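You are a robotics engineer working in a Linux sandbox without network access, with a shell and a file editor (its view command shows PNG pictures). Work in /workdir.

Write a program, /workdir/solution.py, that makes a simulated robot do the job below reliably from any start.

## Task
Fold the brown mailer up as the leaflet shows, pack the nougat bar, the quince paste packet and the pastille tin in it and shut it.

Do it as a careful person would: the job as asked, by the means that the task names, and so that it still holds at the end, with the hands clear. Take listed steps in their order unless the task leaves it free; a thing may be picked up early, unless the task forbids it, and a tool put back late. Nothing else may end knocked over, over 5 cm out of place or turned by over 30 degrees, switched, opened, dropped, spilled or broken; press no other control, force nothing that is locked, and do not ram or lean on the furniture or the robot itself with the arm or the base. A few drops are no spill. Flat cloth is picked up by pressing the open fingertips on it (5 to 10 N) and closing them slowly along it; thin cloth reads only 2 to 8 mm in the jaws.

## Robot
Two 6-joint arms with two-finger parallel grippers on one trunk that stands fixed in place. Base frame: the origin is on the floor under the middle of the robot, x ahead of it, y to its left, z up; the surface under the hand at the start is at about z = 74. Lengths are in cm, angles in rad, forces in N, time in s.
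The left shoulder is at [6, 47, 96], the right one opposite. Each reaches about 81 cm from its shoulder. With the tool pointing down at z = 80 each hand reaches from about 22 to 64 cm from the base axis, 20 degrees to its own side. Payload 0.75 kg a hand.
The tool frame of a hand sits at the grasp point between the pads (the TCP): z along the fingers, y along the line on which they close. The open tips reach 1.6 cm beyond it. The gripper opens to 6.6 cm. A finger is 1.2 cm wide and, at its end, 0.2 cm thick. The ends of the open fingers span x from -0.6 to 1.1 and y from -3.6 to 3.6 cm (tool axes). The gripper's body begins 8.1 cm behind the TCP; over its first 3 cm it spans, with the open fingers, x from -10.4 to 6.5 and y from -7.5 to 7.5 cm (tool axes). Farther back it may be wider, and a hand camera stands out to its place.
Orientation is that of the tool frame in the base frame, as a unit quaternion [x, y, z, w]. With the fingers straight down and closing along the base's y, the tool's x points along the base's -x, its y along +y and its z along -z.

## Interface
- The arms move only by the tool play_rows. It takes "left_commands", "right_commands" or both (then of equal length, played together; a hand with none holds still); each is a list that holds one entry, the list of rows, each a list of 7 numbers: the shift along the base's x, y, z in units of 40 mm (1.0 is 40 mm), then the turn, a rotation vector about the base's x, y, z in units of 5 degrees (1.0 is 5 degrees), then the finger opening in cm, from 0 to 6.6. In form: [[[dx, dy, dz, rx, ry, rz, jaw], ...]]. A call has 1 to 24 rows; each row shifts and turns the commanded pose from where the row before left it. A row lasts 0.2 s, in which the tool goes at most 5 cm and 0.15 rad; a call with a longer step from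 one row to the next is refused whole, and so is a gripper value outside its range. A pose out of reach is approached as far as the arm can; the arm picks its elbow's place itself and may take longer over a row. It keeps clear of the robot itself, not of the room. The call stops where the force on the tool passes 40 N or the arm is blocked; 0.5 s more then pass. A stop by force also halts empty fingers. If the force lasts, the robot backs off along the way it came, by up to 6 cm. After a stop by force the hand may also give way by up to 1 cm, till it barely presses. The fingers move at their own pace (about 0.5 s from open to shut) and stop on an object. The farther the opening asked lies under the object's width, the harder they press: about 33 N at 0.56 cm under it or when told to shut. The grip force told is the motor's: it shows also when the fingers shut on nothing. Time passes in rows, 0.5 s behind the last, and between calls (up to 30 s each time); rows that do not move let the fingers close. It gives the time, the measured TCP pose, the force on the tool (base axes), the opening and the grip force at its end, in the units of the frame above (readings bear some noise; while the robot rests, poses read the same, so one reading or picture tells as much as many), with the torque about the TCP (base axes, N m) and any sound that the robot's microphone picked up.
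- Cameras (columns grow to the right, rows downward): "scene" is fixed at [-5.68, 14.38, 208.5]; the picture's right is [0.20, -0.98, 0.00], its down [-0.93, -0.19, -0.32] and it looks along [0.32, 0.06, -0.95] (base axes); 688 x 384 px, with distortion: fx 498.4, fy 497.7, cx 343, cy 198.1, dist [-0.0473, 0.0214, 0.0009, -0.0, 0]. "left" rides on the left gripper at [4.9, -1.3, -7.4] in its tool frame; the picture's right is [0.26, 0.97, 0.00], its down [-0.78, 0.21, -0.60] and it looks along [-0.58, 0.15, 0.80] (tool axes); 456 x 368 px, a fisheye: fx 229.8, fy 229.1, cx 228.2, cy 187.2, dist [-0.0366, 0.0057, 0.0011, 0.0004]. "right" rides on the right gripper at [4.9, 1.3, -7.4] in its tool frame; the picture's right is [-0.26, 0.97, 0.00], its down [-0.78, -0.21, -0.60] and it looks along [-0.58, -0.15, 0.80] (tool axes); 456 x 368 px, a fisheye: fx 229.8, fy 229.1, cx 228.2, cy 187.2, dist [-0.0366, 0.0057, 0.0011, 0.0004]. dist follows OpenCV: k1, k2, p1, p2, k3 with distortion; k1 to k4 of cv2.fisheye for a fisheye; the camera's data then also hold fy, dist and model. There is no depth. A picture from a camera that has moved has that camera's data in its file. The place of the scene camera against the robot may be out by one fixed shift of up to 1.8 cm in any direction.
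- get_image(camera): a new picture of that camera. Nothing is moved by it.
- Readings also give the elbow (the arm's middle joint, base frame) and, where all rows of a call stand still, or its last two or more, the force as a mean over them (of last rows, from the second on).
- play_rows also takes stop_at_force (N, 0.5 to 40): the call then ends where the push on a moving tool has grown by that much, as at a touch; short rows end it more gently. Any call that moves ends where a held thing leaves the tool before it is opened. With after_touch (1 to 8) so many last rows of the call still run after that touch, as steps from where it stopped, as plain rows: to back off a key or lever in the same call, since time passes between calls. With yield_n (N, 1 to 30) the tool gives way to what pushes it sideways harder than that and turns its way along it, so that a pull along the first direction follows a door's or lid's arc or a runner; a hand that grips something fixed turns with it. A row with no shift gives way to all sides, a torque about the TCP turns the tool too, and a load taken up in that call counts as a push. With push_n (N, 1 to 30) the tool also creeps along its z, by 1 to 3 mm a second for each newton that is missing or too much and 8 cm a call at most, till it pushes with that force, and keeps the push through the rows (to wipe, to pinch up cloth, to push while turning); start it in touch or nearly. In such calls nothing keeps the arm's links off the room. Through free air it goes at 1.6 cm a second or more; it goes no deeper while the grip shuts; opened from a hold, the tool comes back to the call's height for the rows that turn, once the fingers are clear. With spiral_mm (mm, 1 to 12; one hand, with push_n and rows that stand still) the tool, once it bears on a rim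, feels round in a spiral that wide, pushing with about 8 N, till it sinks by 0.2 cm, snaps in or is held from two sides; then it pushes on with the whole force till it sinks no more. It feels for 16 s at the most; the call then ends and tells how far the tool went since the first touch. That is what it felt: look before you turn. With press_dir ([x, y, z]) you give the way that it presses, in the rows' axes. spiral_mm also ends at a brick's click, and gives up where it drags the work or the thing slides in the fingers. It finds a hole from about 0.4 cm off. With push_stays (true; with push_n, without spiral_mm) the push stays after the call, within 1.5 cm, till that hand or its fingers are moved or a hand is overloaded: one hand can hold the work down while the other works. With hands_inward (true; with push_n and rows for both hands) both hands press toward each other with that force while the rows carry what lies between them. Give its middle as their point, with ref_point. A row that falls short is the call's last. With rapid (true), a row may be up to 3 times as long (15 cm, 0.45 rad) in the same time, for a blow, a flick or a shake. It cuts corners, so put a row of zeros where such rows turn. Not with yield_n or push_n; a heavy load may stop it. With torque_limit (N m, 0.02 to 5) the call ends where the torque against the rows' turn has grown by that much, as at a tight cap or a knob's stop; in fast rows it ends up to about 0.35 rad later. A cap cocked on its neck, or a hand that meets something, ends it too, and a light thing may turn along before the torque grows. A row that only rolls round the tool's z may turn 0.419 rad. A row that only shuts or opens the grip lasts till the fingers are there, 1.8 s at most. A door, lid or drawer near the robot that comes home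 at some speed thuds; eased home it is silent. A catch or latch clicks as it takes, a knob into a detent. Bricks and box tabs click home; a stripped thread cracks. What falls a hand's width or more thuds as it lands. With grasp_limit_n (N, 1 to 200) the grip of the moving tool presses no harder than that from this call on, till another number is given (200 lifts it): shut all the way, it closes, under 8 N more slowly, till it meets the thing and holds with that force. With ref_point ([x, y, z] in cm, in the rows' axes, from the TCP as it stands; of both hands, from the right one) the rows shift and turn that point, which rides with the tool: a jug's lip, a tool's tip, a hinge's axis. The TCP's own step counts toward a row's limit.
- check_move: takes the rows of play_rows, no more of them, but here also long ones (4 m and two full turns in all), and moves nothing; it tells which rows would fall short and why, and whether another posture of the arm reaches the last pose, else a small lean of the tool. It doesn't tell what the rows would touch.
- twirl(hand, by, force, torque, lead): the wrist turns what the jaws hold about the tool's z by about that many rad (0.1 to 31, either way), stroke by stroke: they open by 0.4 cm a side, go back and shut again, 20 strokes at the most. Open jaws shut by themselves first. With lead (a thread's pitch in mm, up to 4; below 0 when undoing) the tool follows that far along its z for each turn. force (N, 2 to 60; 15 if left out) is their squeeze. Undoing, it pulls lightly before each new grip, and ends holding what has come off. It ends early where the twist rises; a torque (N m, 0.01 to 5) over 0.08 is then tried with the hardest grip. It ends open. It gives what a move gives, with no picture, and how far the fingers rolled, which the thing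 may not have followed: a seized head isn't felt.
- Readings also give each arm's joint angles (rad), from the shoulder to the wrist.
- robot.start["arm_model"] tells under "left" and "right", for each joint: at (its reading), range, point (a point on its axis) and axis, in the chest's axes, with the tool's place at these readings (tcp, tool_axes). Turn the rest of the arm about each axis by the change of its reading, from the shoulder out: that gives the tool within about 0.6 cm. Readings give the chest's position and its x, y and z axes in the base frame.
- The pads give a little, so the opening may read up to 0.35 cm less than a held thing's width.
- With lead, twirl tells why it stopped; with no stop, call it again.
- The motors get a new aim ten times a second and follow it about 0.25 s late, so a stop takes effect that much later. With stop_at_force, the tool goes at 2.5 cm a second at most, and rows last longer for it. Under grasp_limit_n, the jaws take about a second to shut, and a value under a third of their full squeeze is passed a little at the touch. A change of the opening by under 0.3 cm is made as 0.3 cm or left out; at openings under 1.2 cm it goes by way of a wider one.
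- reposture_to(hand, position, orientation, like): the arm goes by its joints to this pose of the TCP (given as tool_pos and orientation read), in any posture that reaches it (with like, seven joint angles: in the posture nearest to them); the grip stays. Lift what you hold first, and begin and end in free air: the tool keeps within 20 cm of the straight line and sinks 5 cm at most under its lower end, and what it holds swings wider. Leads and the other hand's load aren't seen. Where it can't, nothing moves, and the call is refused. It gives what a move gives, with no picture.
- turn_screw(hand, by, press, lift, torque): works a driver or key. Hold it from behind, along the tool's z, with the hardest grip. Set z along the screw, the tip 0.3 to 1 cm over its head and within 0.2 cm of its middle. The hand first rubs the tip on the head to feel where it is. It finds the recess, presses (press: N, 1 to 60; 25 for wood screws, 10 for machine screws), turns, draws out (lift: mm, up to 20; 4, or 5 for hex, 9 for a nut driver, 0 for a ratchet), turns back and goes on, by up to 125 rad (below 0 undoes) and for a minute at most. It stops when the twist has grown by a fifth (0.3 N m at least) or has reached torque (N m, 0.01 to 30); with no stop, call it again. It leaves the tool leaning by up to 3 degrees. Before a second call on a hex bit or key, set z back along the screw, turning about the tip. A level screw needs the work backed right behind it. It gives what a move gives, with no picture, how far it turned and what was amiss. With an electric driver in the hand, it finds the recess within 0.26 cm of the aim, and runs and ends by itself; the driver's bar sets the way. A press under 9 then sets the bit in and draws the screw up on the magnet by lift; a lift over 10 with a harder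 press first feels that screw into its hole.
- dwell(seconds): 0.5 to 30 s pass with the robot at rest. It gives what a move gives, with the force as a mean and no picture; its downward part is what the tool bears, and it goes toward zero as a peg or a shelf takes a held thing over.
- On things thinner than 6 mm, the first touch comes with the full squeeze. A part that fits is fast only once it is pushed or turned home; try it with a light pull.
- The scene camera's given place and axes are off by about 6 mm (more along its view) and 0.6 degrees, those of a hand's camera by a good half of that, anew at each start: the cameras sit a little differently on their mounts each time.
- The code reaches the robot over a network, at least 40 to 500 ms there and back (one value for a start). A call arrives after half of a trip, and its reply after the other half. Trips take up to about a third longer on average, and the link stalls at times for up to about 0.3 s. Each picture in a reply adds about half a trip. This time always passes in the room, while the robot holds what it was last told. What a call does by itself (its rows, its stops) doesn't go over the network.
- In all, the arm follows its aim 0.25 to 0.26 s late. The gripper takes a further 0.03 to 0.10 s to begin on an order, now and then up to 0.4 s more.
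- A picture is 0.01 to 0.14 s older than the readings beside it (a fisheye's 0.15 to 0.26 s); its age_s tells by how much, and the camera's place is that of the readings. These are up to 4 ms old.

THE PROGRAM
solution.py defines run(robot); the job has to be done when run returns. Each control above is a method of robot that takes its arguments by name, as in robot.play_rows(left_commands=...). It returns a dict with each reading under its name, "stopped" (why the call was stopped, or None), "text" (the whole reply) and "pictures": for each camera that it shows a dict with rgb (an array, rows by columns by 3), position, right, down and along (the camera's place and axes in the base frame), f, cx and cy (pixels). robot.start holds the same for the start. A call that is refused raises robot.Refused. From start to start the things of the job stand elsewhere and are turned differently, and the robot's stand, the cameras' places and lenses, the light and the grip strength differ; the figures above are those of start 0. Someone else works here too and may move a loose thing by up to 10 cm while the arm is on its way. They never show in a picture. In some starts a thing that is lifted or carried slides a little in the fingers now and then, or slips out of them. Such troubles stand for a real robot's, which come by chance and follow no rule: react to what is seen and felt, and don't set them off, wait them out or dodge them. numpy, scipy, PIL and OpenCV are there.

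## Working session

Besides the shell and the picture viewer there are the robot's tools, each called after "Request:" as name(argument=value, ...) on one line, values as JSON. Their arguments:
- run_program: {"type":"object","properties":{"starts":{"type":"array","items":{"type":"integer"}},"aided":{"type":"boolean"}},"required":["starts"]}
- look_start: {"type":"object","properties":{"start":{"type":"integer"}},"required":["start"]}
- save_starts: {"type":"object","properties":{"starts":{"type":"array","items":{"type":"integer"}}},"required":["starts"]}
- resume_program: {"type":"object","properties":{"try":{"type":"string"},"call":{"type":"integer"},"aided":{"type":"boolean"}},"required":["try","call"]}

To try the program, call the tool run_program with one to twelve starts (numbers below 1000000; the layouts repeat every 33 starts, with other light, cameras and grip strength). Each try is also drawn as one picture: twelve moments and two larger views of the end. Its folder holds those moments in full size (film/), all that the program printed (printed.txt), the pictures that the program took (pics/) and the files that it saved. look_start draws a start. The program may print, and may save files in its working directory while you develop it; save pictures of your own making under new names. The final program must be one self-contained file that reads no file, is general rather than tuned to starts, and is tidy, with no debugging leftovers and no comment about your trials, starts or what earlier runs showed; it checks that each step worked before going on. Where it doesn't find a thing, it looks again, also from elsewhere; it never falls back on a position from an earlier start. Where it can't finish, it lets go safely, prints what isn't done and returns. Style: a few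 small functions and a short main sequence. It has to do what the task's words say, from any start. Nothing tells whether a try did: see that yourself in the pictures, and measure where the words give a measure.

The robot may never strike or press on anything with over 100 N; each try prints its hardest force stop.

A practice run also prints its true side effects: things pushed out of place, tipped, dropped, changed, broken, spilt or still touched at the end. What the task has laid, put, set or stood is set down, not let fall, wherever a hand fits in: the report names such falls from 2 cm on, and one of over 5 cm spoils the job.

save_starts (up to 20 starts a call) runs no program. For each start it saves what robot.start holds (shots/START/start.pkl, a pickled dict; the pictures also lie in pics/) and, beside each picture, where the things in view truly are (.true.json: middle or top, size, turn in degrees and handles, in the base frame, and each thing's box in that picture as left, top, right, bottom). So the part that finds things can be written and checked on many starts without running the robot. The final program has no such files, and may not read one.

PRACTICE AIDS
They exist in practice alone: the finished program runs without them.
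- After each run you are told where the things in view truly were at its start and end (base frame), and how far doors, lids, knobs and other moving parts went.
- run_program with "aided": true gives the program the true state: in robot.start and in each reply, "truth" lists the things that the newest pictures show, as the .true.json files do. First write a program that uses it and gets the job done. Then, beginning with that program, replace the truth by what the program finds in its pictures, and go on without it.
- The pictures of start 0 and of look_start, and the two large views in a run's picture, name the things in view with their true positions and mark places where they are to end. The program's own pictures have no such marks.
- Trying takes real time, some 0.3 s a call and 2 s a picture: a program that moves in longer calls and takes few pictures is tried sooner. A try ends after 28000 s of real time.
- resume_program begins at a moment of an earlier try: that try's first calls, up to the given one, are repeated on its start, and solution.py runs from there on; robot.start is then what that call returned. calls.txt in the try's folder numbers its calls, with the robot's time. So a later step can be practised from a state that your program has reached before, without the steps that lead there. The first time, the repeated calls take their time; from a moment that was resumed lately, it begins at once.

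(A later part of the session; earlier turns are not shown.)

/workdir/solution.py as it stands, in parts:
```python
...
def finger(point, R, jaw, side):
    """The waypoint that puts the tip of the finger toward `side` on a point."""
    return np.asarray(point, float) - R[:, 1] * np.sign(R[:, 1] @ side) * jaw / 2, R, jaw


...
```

```bash
cd /workdir; cut -c1-260 runs/016_start6/log.txt; echo; cut -c1-260 runs/016_start26/log.txt
```

```text
== place call 0 t 0
{'stopped': None, 'text': 'taken', 'taken': '', 'truth': '..', 'pictures': '..'} ['position', 'right', 'down', 'along', 'f', 'cx', 'cy', 'fy', 'dist', 'model', 'age_s', 'rgb']
calib 1149 [ 0.13  0.04  0.   -0.1 ] [ 1.59  0.2   0.17 -3.95 -1.81  3.  ] [-0.6   0.27 -0.65  0.8   1.69 -0.49]
press l [14.   0.3  0.7] e [-0.   0.3  0. ] F [ 1. -2. -1.] box[ 0.  -0.2 -0.1] 
dragged l [14.1  0.1  0.3] e [0.1 0.1 0. ] F [ 9. -7.  7.] box[ 0.1 -2.5 -2. ] 
dragged r [12.4  0.5  0.4] e [-1.6  0.5  0. ] F [-12.   6.   9.] box[ 0.1 -2.5 -2. ] 
  look 389 [ 0.16  0.08  0.05 -0.37]
== wing call 17 t 27.4
hold l [ 6.7 15.4  0.2] e [-0.3  0.4  0. ] F [  9. -11.  21.] box[-0.   0.3 -0.4] 
  look 119 [-0.06 -0.06 -0.12 -0.67]
down r [12.  18.6  3. ] e [-0.2  0.1  0. ] F [  5. -18.   7.] box[-0.1 -0.1 -0.7] 
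in r [11.9 18.8  2.9] e [0.4 0.3 0.1] F [ 11. -15.  11.] box[-0.1 -0.1 -0.7] 
ease r [11.7 19.   3. ] e [-0.   0.5 -1.4] F [ 12. -14.   3.] box[-0.1  0.  -0.7] 
rise r [11.7 19.1  3.2] e [ 0.   0.6 -2.7] F [10. -2. -3.] box[-0.1  0.  -0.7] Rw=3
rise r [11.5 19.4  3.7] e [-0.   0.9 -3.7] F [13. -3. -5.] box[-0.2  0.1 -0.7] Rw=8
rise r [ 8.2 18.1  5.5] e [ 0.  -0.4 -3.3] F [ 2. -3. -6.] box[-0.3  0.2 -1.7] 
  look 128 [ 0.05 -0.03 -0.11 -0.51]
off r [13.5 17.9  4.6] e [ 0.1 -0.1 -0.4] F [-7. 16. -8.] box[ 0.1 -0.  -0.5] 
  look 123 [ 0.06  0.01 -0.15 -0.52]
down r [12.2 18.6  3. ] e [-0.1  0.1  0. ] F [-1. 10.  9.] box[ 0.1  0.  -0.5] 
in r [11.9 19.   3. ] e [0.4 0.5 0.1] F [ 12. -19.  12.] box[ 0.1  0.  -0.5] 
ease r [11.8 19.2  2.9] e [ 0.   0.7 -1.4] F [ 12. -13.   2.] box[-0.   0.  -0.5] 
rise r [11.7 19.3  3.2] e [ 0.   0.8 -2.7] F [12. -9. -2.] box[-0.   0.1 -0.5] Rw=3
rise r [11.6 19.4  3.6] e [ 0.   0.9 -3.8] F [12.  4. -5.] box[-0.   0.1 -0.5] Rw=7
rise r [10.6 19.9  6. ] e [ 0.   1.4 -2.9] F [13. -4. -0.] box[-0.3  0.4 -1.5] Rw=32
  look 121 [ 0.04  0.03 -0.12 -0.02]
off r [12.5 16.8  4.1] e [-0.9 -0.6 -0.9] F [-2.  8. -1.] box[ 0.  0. -0.] Rw=14
hold l [ 6.1 -1.6  0.5] e [-0.9  0.4  0. ] F [12. -6. 22.] box[ 0.1  0.8 -1. ] Rw=14
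under r [ 9.1 16.1  3. ] e [0.3 0.1 0.1] F [  8. -16.   5.] box[ 0.1  0.9 -2. ] Rw=23
under r [ 5.8 15.5  3. ] e [0.9 1.1 0.2] F [7. 2. 4.] box[-0.1  0.9 -3. ] B=5 Rw=35
== back1 call 52 t 92.0
back 30 r [ 6.6 11.4  6.6] e [ 0.3  0.4 -0.2] F [-0.  7. -0.] box[-0.1  0.9 -2. ] B=27 Rw=20 lid=3
back 55 r [7.1 7.3 7.1] e [ 0.3  0.4 -0.3] F [ -1.  16. -10.] box[ 0.3  1.2 -0. ] B=47 Rw=20 lid=3
back 75 r [6.9 4.9 7.1] e [0.  0.7 0.1] F [-2. 15. -8.] box[0.3 1.3 1. ] B=66 Rw=20 lid=3
  look 332 [ 0.12  0.18 -0.14 -0.25]
pinch r [6.5 7.  6.4] e [-0.5 -0.3  0.3] F [-6.  8. -6.] box[0.6 0.5 2.7] B=69 Rw=8
hold l [19.9  0.4  0.4] e [-0.1  0.4  0. ] F [ 12. -12.  19.] box[0.5 1.2 1.7] B=68 Rw=8 lid=5
== back2 call 66 t 119.7
back 100 r [8.1 1.9 6.1] e [-0.1  0.2  0.3] F [  5. -10.   6.] box[2.8 1.6 8.7]t3 B=67 Rw=18 Lfe=2 Lo=2
back 120 r [9.4 1.4 5.1] e [0.1 0.7 0.6] F [ 7. -8.  7.] box[3.3 1.6 9.7] Ro=2 Rbe=-23 B=77 Rw=18
back 140 r [10.   1.5  5.1] e [-0.1  1.3  1.8] F [ 8. -6.  5.] box[3.3 1.6 9.7] Rbe=-48 B=88 Rw=18
back 130 r [9.9 0.7 4.1] e [0.1 0.3 0.3] F [-2.  5.  3.] box[ 3.9  1.6 11.7]t1 Rbe=-43 B=82 Rw=18
back 100 r [8.1 1.5 5.4] e [-0.2 -0.2 -0.3] F [ -5.  11. -10.] box[ 3.9  1.5 11.7]t4 Rbe=-23 B=56 Rw=18 Lo=2
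back 75 r [6.6 4.2 6.8] e [-0.2 -0.  -0.1] F [ -1.  11. -10.] box[ 3.9  1.4 11.7]t9 Rbe=-22 B=42 Li=3 Rw=22 Lo=3 Lt=4
back 55 r [6.4 6.7 7.6] e [-0.4 -0.2  0.2] F [  4. -11.   6.] box[ 3.9  1.2 11.7]t13 Rbe=-31 B=40 Li=5 Rw=20 Lo=3 Lt=5
out r [19.7  7.  13.4] e [-0.1  0.1 -0.1] F [-3. 11. -7.] box[ 3.9  1.6 11.7]t2 Rbe=-19 B=40? Rw=20 Lfe=2 Lo=2
== end call 80 t 143.1
time 143.1

== place call 0 t 0
{'stopped': None, 'text': 'taken', 'taken': '', 'truth': '..', 'pictures': '..'} ['position', 'right', 'down', 'along', 'f', 'cx', 'cy', 'fy', 'dist', 'model', 'age_s', 'rgb']
calib 1171 [-0.13 -0.72 -0.   -1.01] [ 0.87  0.31 -0.7   0.53 -0.2  -1.33] [-0.49 -0.57  1.2  -1.42  1.64  2.49]
press l [14.   0.1  0.4] e [0.  0.1 0. ] F [ 2. -7.  9.] box[-0.1 -0.7 -1. ] 
dragged l [13.4  0.6  0.3] e [-0.6  0.6  0. ] F [ 7. -6.  5.] box[-0.8 -2.3  3. ] 
dragged r [13.1  0.   0.3] e [-0.9  0.   0. ] F [-5.  1.  6.] box[-0.8 -2.3  3. ] 
  look 395 [-0.26 -0.75  0.06 -0.71]
  LOST
== front call 18 t 27.9
hold l [6.3 5.3 0.3] e [-0.7  0.7  0. ] F [ 10. -10.  21.] box[-0.6  0.9  0. ] 
  look 17 [-0.1   0.89  0.   -0.63]
  LOST
STOP ["row 1 (row 1: the arm would meet the robot's body; short by 0.4 cm and 0.035 rad)"]
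STOP ["row 1 (row 1: the arm would meet the robot's body; short by 0.5 cm and 0.035 rad)"]
down r [  5.4 -12.1   1.2] e [0. 0. 0.] F [-3.  0.  5.] box[0. 0. 0.] 
STOP ["row 1 (row 1: the arm would meet the robot's body; short by 0.6 cm and 0.035 rad)"]
in r [  5.4 -12.1   1.2] e [0. 0. 0.] F [ 2. -2.  5.] box[0. 0. 0.] 
STOP ["row 1 (row 1: the arm would meet the robot's body; short by 0.4 cm and 0.035 rad)"]
ease r [  5.3 -12.1   1.1] e [0. 0. 0.] F [-2.  1.  9.] box[0. 0. 0.] 
STOP ["row 1 (row 1: the arm would meet the robot's body; short by 0.4 cm and 0.035 rad)"]
rise r [  5.2 -12.2   1.1] e [0. 0. 0.] F [-3. -0.  7.] box[0. 0. 0.] 
STOP ["row 1 (row 1: the arm would meet the robot's body; short by 0.3 cm and 0.035 rad)"]
FAILED too many stops
time 51.4
```

View /workdir/runs/016_start6/film.png

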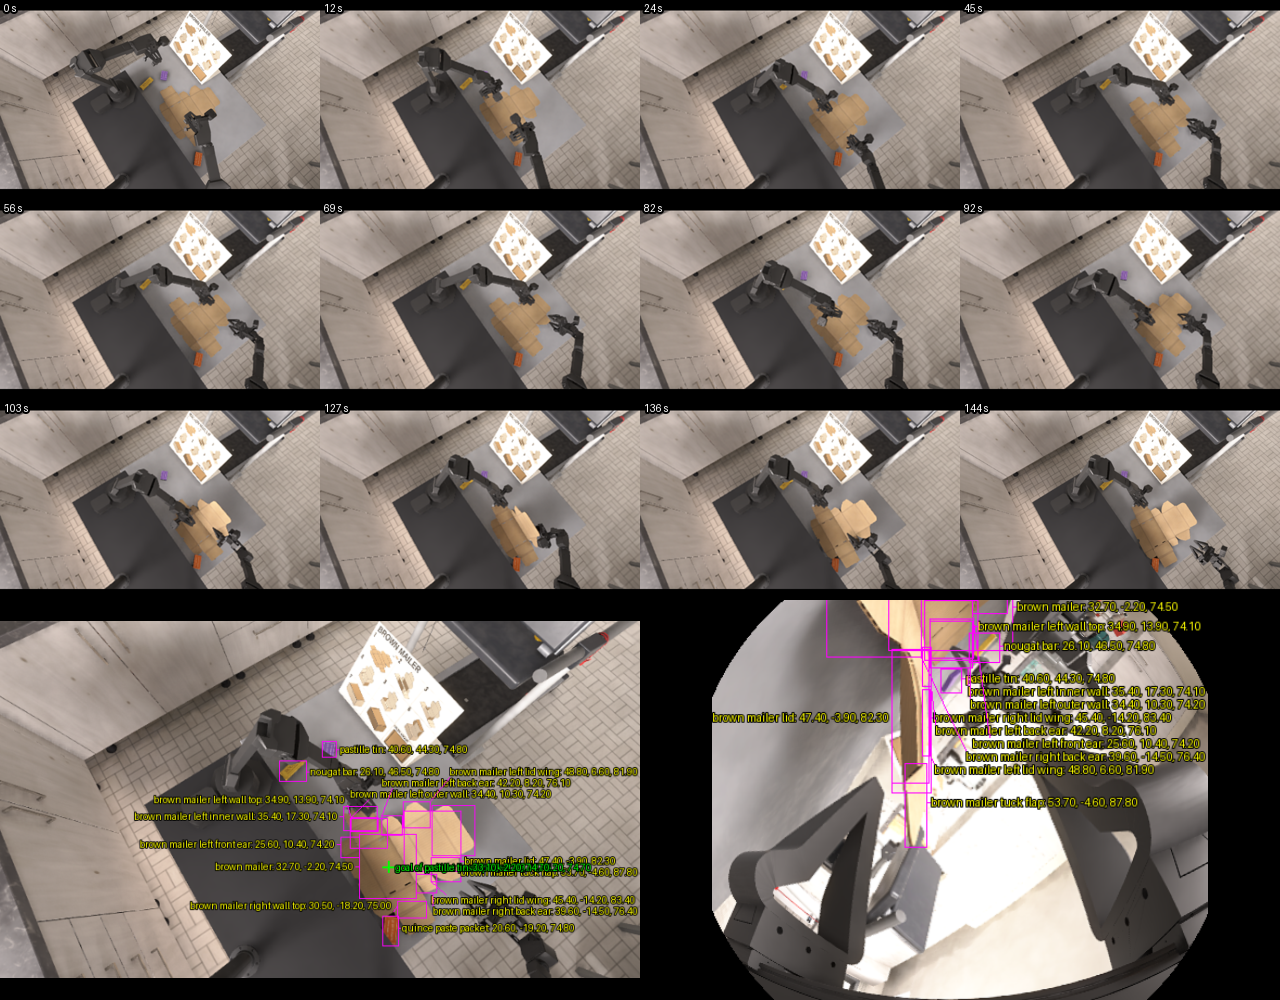

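```bash
cd /workdir
sed -n 1,200p runs/012_start*/solution.py | tail -60 | cut -c1-240; ls runs
```

```text
        for arm in self.arm.values():
            arm.read(reply)
        self.heard += reply['text']

    def move(self, paths, step=2.5, angle=0.11, rest=0, free=False, lead=True, **force):
        """Take each hand through its waypoints (tip, R, jaw); None or a missing item stays as it was."""
        full = {}
        for h, path in paths.items():
            full[h] = [(*self.arm[h].aim, self.arm[h].jaw)]
            for point in path:
                point = tuple(point) + (None,) * (3 - len(point))
                full[h].append(tuple(a if b is None else b for a, b in zip(full[h][-1], point)))
        poses = {h: p + p[-1:] * rest for h, p in spread(full, step, angle).items()}
        plan = {h: self.arm[h].commands(p, lead) for h, p in poses.items()}
        before = {h: self.arm[h].q for h in paths}
        rows = {h: self.rows(self.arm[h], plan[h], poses[h]) for h in paths}
        for k in range(0, len(next(iter(rows.values()))), 24):
            reply = self.robot.play_rows(**{h + '_commands': [r[k:k + 24]] for h, r in rows.items()}, **force)
            self.note(reply)
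            if reply['stopped'] or 'out of reach' in reply['text']:
                for h in paths:
                    arm = self.arm[h]
                    arm.told, arm.aim, arm.way = arm.q.copy(), arm.pose(), np.zeros(6)
                    arm.crept = False
                print('STOP', reply['stopped'] or [v for k, v in reply.items() if 'reach' in k])
                return False
        for h in paths:
            arm = self.arm[h]
            arm.told, arm.aim, arm.jaw = plan[h][-1][0], poses[h][-1][:2], poses[h][-1][2]
            arm.crept |= 'push_n' in force
            if free and arm.crept:
                arm.told, arm.aim, arm.crept = arm.q + arm.sag + SLACK * arm.way, arm.pose(), False
            elif free:
                lag = arm.told - arm.q
                sliding = (arm.q - before[h]) * arm.way > 0.002
                arm.sag = np.where(sliding, lag - SLACK * arm.way, np.clip(arm.sag, lag - SLACK, lag + SLACK))
        return True

    def swing(self, hand, tip, R):
        """Waypoints to a pose by way of the joints, so that the wrist turns the way it can."""
        arm = self.arm[hand]
        q0, q1 = arm.q + arm.zero, arm.posture(tip, R)
        if q1 is None:
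            raise Failed(f'the {hand} hand cannot reach {np.round(tip)}')
        path = []
        for t in np.linspace(0, 1, int(np.abs(q1 - q0).max() / 0.1) + 2)[1:]:
            p, S, _ = arm.fk(q0 + t * (q1 - q0))
            path.append((np.r_[p[:2], max(p[2], arm.aim[0][2] * (1 - t) + tip[2] * t)], S))
        return path

    @staticmethod
    def rows(arm, plan, poses):
        rows, (p0, R0, _) = [], arm.fk(arm.told)
        for (q, _), (_, _, jaw) in zip(plan, poses):
            p, R, _ = arm.fk(q)
            shift, spin = (p - R @ TIP) - (p0 - R0 @ TIP), rotvec(R @ R0.T)
            cut = min(1, 4.9 / (np.linalg.norm(shift) + 1e-9), 0.148 / (np.linalg.norm(spin) + 1e-9))
            rows.append([float(v) for v in (*shift * cut / 4, *np.degrees(spin) * cut / 5, np.clip(jaw, 0, 6.6))])
            R1 = Rot.from_rotvec(spin * cut).as_matrix() @ R0
            p0, R0 = p0 - R0 @ TIP + shift * cut + R1 @ TIP, R1
003_start0
004_start0
005_start0
006_start0
007_start0
008_start0
008_start3
009_start24
010_start24
011_start15
011_start26
011_start6
012_start0
012_start6
013_start26
013_start6
014_start26
014_start6
015_start26
015_start6
016_start26
016_start6
```

```bash
cd /workdir; tail -42 runs/012_start6/solution.py | cut -c1-260; grep -v "^TEXT" runs/012_start6/log.txt | cut -c1-150 | head -50; grep -v "^TEXT" runs/012_start0/log.txt | cut -c1-150 | head -40
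```

```text
    b.fly(h,Q(L+1,6),R,jaw); b.mv(h,(Q(L+1,0.6),),free=True,rest=1)
    b.mv(h,(None,),rest=3,push_n=2,press_dir=[0,0,-1]); b.show('down',h); z=(b.at(h)-off)[2]
    if mode=='force':
        b.mv(h,(Q(L-0.3,0.6),),step=0.4,lead=False)
        kw=dict(push_n=N,press_dir=list(b.B@-O),lead=False); b.mv(h,(None,),rest=5,**kw); b.show('in',h); r=L-0.3
    else:
        kw=dict(lead=False); r=L-N; b.mv(h,(Q(r,0.6),),step=0.4,**kw); b.show('in',h)
    for zz in (1.6,2.6,3.6,4.6,5.6,6.4):
        hgt=max(0,zz-2.2); b.mv(h,(Q(r-(L-np.sqrt(L*L-hgt*hgt)),zz),),step=0.3,**kw); b.show(f'up {zz}',h)
        if (b.at(h)-off)[2]-z>L*np.sin(np.radians(top)): break
    b.mv(h,(b.aim(h)+O*4+Z*1.5,),step=0.5,lead=False); b.show('off',h)
    b.mv(h,(b.aim(h)+Z*3,),free=True); b.sync()
def side(b,trials):
    h='right'
    hold(b,'left',-5,0,tool((1,0),15,(0,-1))); b.img('left'); b.img('scene')
    for t in trials:
        scoop(b,h,(16.5,0),(1,0),6.42,(0,-1),*t); A=b.ang()
        if A['Ro']*2+A['Rt']+A['Ri']>14: break
    else: return
    def chain(a,f,d=4.0): return np.array([9.33,0.135])+polar(6.5,a)+polar(0.66,a+f/2)+polar(d,a+f)+polar(0.25,a+f-90)
    def W(a,f,jaw=0,tilt=25,d=4.0):
        R=tool((-1,0),tilt,(0,-1)); p=chain(a,f,d); return (np.array([p[0],0,p[1]])+R[:,1]*np.sign(R[0,1])*(jaw/2+0.1),R,jaw)
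    b.fly(h,(24,0,7),tool((-1,0),45,(0,-1)),0); b.mv(h,((24,0,0.6),),((22.6,0,0.6),),free=True,step=1); b.show('under',h); b.mv(h,((21,0,2.2),),step=0.5); b.show('lift',h)
    seq=[(5,45),(25,40),(50,35),(75,35),(95,35),(115,35),(130,35)]
    for k,(a,f) in enumerate(seq):
        b.mv(h,*[W(*s) for s in seq[max(0,k-4):k+1]],step=0.9); b.show(f'{a},{f}',h)
        if k in (0,2,3,4,6):
            b.mv(h,*[W(*s) for s in seq[max(0,k-4):k][::-1]],(W(*seq[max(0,k-4)])[0]+[2.5,0,0],),step=1.2); b.show('  rest',h)
        if k in(2,6): b.img('left'); b.img(h)
    b.mv(h,*[W(*s) for s in seq[2:4]],W(85,50,4),W(90,55,6.6),W(92,75,6.6),W(92,90,6.6,20),step=0.7); b.show('open',h)
    for f,tilt in ((105,20),(120,15),(135,10),(150,5),(165,0),(180,0)):
        p=chain(90,f); jaw=min(6.6,(np.interp(f,(105,135),(10.3,9.6))-p[0])/np.cos(np.radians(tilt)))
        b.mv(h,W(90,f,jaw,tilt),step=0.4); b.show(f'f{f} jaw {jaw:.1f} {b.arm[h].opening}',h)
        if f in(120,180): b.img('left'); b.img(h)
    b.mv(h,(None,None,0.3),rest=3); b.show(f'squeeze {b.arm[h].opening}',h)
    b.mv(h,(None,None,4),rest=3); b.show('opened',h); b.up(h); b.show('up',h); b.img('left'); b.img(h)
def run(robot):
    b=Job(robot); b.sync(); x=round(b.c[0],1)
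    b.go('right',([37,-25,90],frame(-Z,Y),0),free=True)
    try: side(b,{30.6:[('force',6),('force',10),('force',8,40,1.5),('pos',1.5,45,0)],34.0:[('pos',1.5),('pos',2.2),('force',8,45,0),('pos',1.5,45,0)]}[x])
    except Failed as e: print('FAILED',e)
    print('time',b.t)
hold l p [-4.9  0.   0.6] e [ 0.5  0.4 -0.2] F [ -9. -10.  28.] box [34.4, 12.0, 74.1] -94 t0 
scoop pos 1.5 20 3
down r p [22.5 -0.   0.7] e [ 0.1 -0.  -0.4] F [ 5. -6.  6.] box [34.4, 12.0, 74.1] -94 t0 
in r p [21.1  0.1  0.6] e [ 1.1  0.6 -0.5] F [ 27. -14.  18.] box [34.5, 12.1, 74.1] -93 t0 
up 1.6 r p [21.1  0.1  0.7] e [ 1.1  0.5 -1.4] F [17. -7.  2.] box [34.5, 12.1, 74.1] -93 t0 
up 2.6 r p [21.2 -0.2  0.8] e [ 1.2  0.2 -2.4] F [ 6. -1. -6.] box [34.5, 12.1, 74.1] -93 t0 
up 3.6 r p [21.2 -0.2  1.4] e [ 1.3  0.2 -2.8] F [ 6.  1. -8.] box [34.5, 12.1, 74.1] -93 t0 Ro=2 Rt=1
up 4.6 r p [21.  -0.3  2.3] e [ 1.4  0.2 -2.8] F [ 9. -1. -8.] box [34.5, 12.1, 74.1] -93 t0 Ro=2 Rt=5 Ri=5
up 5.6 r p [20.6 -0.3  3.1] e [ 1.6  0.2 -3. ] F [12. -3. -7.] box [34.5, 12.1, 74.1] -93 t0 Rt=11 Ri=11
up 6.4 r p [20.1 -0.1  4.1] e [ 1.6  0.3 -2.9] F [16. -6. -2.] box [34.5, 12.1, 74.1] -93 t0 Rt=14 Ri=19
off r p [22.4 -0.4  6.6] e [-0.   0.1 -1.8] F [-10.   7.  -5.] box [34.5, 12.1, 74.1] -93 t0 Ri=5
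scoop pos 2.2 20 3
down r p [22.3  0.   0.7] e [-0.1  0.  -0.5] F [ 5. -4.  6.] box [34.5, 12.1, 74.1] -93 t0 Ri=5
STOP stopped in row 8 (right hand): the force on the tool passed its limit at 40 N (the readings are from after the stop); the commanded pose is now t
in r p [21.1  0.2  0.7] e [0. 0. 0.] F [-0.  3.  4.] box [34.6, 12.2, 74.1] -93 t0 Ri=5
up 1.6 r p [21.   0.2  1.5] e [-0.3  0.6 -0.6] F [10. -6.  2.] box [35.0, 14.2, 74.2] -93 t0 Ro=2 Ri=7
up 2.6 r p [21.4  0.1  1.4] e [ 0.1  0.5 -1.7] F [ 5. -2. -4.] box [35.0, 14.2, 74.2] -93 t0 Ri=7
up 3.6 r p [21.3 -0.   1.9] e [ 0.1  0.4 -2.3] F [ 3. -2. -8.] box [35.0, 14.2, 74.2] -93 t0 Ri=7
up 4.6 r p [21.   0.1  2.8] e [ 0.2  0.5 -2.3] F [ 3. -2. -7.] box [35.0, 14.2, 74.2] -93 t0 Ri=7
up 5.6 r p [20.5  0.1  3.8] e [ 0.1  0.5 -2.4] F [ 3. -1. -7.] box [35.0, 14.2, 74.2] -93 t0 Ri=7
up 6.4 r p [19.8  0.1  4.6] e [ 0.   0.5 -2.4] F [ 4. -1. -7.] box [35.0, 14.2, 74.2] -93 t0 Ri=7
off r p [23.   0.3  7. ] e [-0.8  0.7 -1.5] F [-10.   7.  -4.] box [35.0, 14.2, 74.2] -93 t0 Ri=7
scoop force 8 45 0
down r p [23.8  0.3  0.7] e [-0.1  0.3 -0. ] F [ 3. -4. -1.] box [35.0, 14.2, 74.2] -93 t0 Ri=7
in r p [22.6  0.5  1.5] e [-1.1  0.9  0.9] F [10. -7.  5.] box [35.1, 15.4, 74.1] -92 t0 Rt=2 Ri=9
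up 1.6 r p [22.7  0.7  1.7] e [-1.9  0.6  0. ] F [ 8. -4.  1.] box [35.4, 16.2, 74.1] -94 t0 Ro=1 Rt=2 Ri=9
up 2.6 r p [22.7  0.7  2.1] e [-3.1  0.3 -0.5] F [ 7. -2. -2.] box [36.1, 17.4, 74.1] -96 t0 Ro=3 Rt=3 Ri=9
up 3.6 r p [22.6  0.5  2.8] e [-4.3  0.1 -0.9] F [ 6. -2. -3.] box [36.7, 18.6, 74.1] -97 t0 Ro=4 Rt=4 Ri=11
up 4.6 r p [22.5  0.5  3.7] e [-5.6 -0.  -1. ] F [ 7. -2. -3.] box [37.2, 20.0, 74.1] -98 t0 Ro=6 Rt=6 Ri=13
up 5.6 r p [22.   0.8  4.9] e [-7.  -0.4 -0.7] F [ 8. -2. -2.] box [37.8, 21.4, 74.1] -100 t0 Ro=10 Rt=9 Ri=16
off r p [25.4  1.3  6.4] e [-7.6 -0.3 -0.8] F [-11.   5.  -7.] box [37.8, 21.4, 74.2] -100 t0 Ri=6
scoop pos 1.5 45 0
down r p [23.8  0.   0.4] e [-0.1  0.  -0.3] F [13. -7. 10.] box [37.8, 21.4, 74.2] -100 t0 Ri=6
in r p [22.7  0.6  0.4] e [ 0.4  0.7 -0.3] F [21. -6. 18.] box [38.5, 22.3, 74.2] -101 t0 Ri=6
up 1.6 r p [22.8  0.5  0.3] e [ 0.3  0.7 -1.3] F [7. 0. 2.] box [38.6, 22.4, 74.1] -101 t0 Ri=6
up 2.6 r p [23.   0.2  0.3] e [ 0.5  0.5 -2.4] F [-3.  4. -8.] box [38.6, 22.4, 74.1] -101 t0 Ri=6
up 3.6 r p [22.9 -0.   1.1] e [ 0.5  0.2 -2.6] F [-4.  3. -8.] box [38.6, 22.4, 74.1] -101 t0 Ro=1 Ri=6
up 4.6 r p [22.8 -0.1  1.7] e [ 0.8  0.1 -2.9] F [ 3.  0. -6.] box [38.6, 22.4, 74.1] -101 t0 Ro=3 Rt=1 Ri=7
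up 5.6 r p [22.5 -0.1  2.4] e [ 1.   0.2 -3.2] F [ 5. -1. -5.] box [38.6, 22.4, 74.2] -101 t0 Ro=3 Rt=5 Ri=11
up 6.4 r p [22.2 -0.1  3.3] e [ 0.9  0.3 -3.2] F [ 5. -0. -6.] box [38.8, 22.7, 74.1] -101 t0 Ro=3 Rt=9 Ri=16
off r p [25.2  0.1  5.8] e [-0.1  0.4 -2.2] F [-12.   4.  -8.] box [38.8, 22.8, 74.2] -101 t0 Ri=6
time 91.8
hold l p [-5.3  0.1  0.3] e [ 0.5  0.3 -0.5] F [-13.  -7.  24.] box [31.0, 9.1, 74.1] -79 t0 
scoop force 6 20 3
down r p [22.3  0.1  0.8] e [-0.1  0.  -0.4] F [ 3. -4.  5.] box [31.0, 9.0, 74.1] -79 t0 
in r p [21.4 -0.1  0.7] e [ 0.4  0.  -0.5] F [ 12. -12.   8.] box [31.1, 9.0, 74.1] -79 t0 
up 1.6 r p [21.4 -0.1  0.8] e [ 0.4  0.  -1.4] F [ 7. -4. -2.] box [31.1, 9.0, 74.1] -79 t0 
up 2.6 r p [21.3 -0.1  1. ] e [ 0.3  0.  -2.1] F [12. -3. -4.] box [31.1, 9.0, 74.1] -79 t0 Ro=2
up 3.6 r p [21.2 -0.1  1.4] e [ 0.4  0.  -2.8] F [14. -0. -6.] box [31.1, 9.0, 74.1] -79 t0 Ro=2 Rt=1 Ri=1
up 4.6 r p [21.  -0.   2.2] e [ 0.5  0.1 -2.9] F [18. -4. -5.] box [31.1, 9.0, 74.1] -79 t0 Rt=6 Ri=8
up 5.6 r p [20.5  0.   3.6] e [ 0.5  0.1 -2.6] F [17. -5. -1.] box [31.1, 9.0, 74.1] -79 t0 Rt=12 Ri=15
up 6.4 r p [19.7  0.1  5.1] e [ 0.2  0.2 -1.9] F [11. -1.  1.] box [31.1, 9.0, 74.1] -79 t0 Rt=12 Ri=30
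off r p [22.1  0.1  6.7] e [-1.3  0.2 -1.8] F [-6.  9. -5.] box [31.1, 9.0, 74.1] -79 t0 Ro=3 Ri=13
under r p [22.5 -0.3  0.6] e [-0.1 -0.3 -0. ] F [ 3. -7.  6.] box [31.1, 9.0, 74.1] -79 t0 Ro=3 Ri=13
lift r p [21.4  0.3  2.1] e [ 0.4  0.4 -0.1] F [ 8. -4. -3.] box [31.2, 9.0, 74.1] -79 t0 Rt=8 Ri=26
5,45 r p [19.   0.5  4.2] e [-0.2  0.6  0.3] F [ 3. -1. -5.] box [31.2, 9.0, 74.1] -79 t0 Rt=13 Ri=55
  rest r p [21.4  0.3  3.9] e [-0.3  0.4  0.1] F [-6.  9. -6.] box [31.2, 9.0, 74.1] -79 t0 Ro=5 Rt=4 Ri=32
25,40 r p [17.5  0.5  6.9] e [-0.2  0.6  0. ] F [ 3.  0. -7.] box [31.2, 9.0, 74.1] -79 t0 Ro=13 Rt=11 Ri=56
50,35 r p [14.1  0.4  9.7] e [-0.3  0.5  0.1] F [ 2. -1. -7.] box [31.2, 9.0, 74.1] -79 t0 Ro=36 Rt=11 Ri=57
  rest r p [21.4  0.4  4. ] e [-0.3  0.5  0.1] F [-5. 10. -6.] box [31.2, 9.0, 74.1] -79 t0 Ro=14 Rt=1 Ri=30
75,35 r p [ 9.4  0.4 11.1] e [-0.5  0.5  0.2] F [  9. -10.   1.] box [31.2, 9.0, 74.1] -79 t0 Ro=70 Rt=7 Ri=46
  rest r p [21.3  0.3  3.9] e [-0.4  0.4  0.1] F [-5.  9. -5.] box [31.2, 9.0, 74.1] -79 t0 Ro=23 Rt=1 Ri=30
95,35 r p [ 5.7  0.3 10.5] e [-0.5  0.4  0.1] F [ 10. -10.   0.] box [31.2, 9.0, 74.1] -79 t0 Ro=94 Rt=5 Ri=40
  rest r p [21.5  0.5  3.9] e [-0.2  0.6  0. ] F [-4. 10. -6.] box [31.2, 9.0, 74.1] -79 t0 Ro=44 Rt=1 Ri=30
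115,35 r p [2.2 0.3 8.7] e [-0.6  0.4 -0. ] F [ 11. -10.   1.] box [31.2, 8.9, 74.1] -79 t0 Ro=114 Rt=5 Ri=40
130,35 r p [0.1 0.3 6.6] e [-0.6  0.4 -0.1] F [ 11. -10.   3.] box [31.2, 8.9, 74.1] -79 t0 Ro=130 Rt=4 Ri=37
  rest r p [16.3  0.5  9.7] e [-0.5  0.7  0. ] F [-7. 11. -4.] box [31.3, 8.9, 74.1] -79 t0 Ro=66 Rt=2 Ri=30
open r p [6.9 0.3 6.3] e [-0.7  0.4  0.2] F [ 9. -9.  2.] box [31.3, 8.9, 74.1] -79 t0 Ro=118 Rt=4 Ri=37
f105 jaw 5.8 5.81 r p [6.9 0.2 5.4] e [-0.7  0.4  0.2] F [-2.  2.  4.] box [31.3, 8.9, 74.1] -79 t0 Ro=125 Rt=4 Ri=38
f120 jaw 4.9 5.0 r p [6.8 0.3 4.8] e [-0.7  0.5  0.3] F [ 10. -10.   3.] box [31.3, 8.9, 74.1] -79 t0 Ro=134 Rt=3 Ri=31
f135 jaw 3.9 3.92 r p [7.1 0.3 4.1] e [-0.6  0.5  0.2] F [10. -9.  3.] box [31.3, 8.9, 74.1] -79 t0 Ro=138 Rt=2 Ri=30
f150 jaw 3.1 3.11 r p [7.3 0.2 3.6] e [-0.7  0.4  0.3] F [ 12. -10.   4.] box [31.3, 8.9, 74.1] -79 t0 Ro=138 Rt=2 Ri=30
f165 jaw 2.2 2.24 r p [7.8 0.3 3.1] e [-0.6  0.4  0.2] F [ 13. -10.   3.] box [31.3, 8.9, 74.1] -79 t0 Ro=136 Rt=1 Ri=30
f180 jaw 1.2 1.15 r p [8.6 0.3 2.3] e [-0.3  0.4 -0.3] F [-13.  12.  -3.] box [31.3, 8.9, 74.1] -79 t0 Ro=128 Rt=1 Ri=30
squeeze 0.28 r p [8.7 0.2 2.3] e [-0.3  0.4 -0.3] F [ 3. -2. -5.] box [31.3, 8.9, 74.1] -79 t0 Ro=118 Rt=1 Ri=30
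opened r p [9.  0.5 2.4] e [ 0.   0.6 -0.2] F [ 4. -1. -1.] box [31.3, 8.9, 74.1] -79 t0 Ro=140 Ri=29
up r p [ 8.3  0.1 11.1] e [-0.6  0.3 -0.6] F [ 1. -1. -6.] box [31.3, 8.9, 74.1] -79 t0 Ro=96 Ri=29
time 106.5
```

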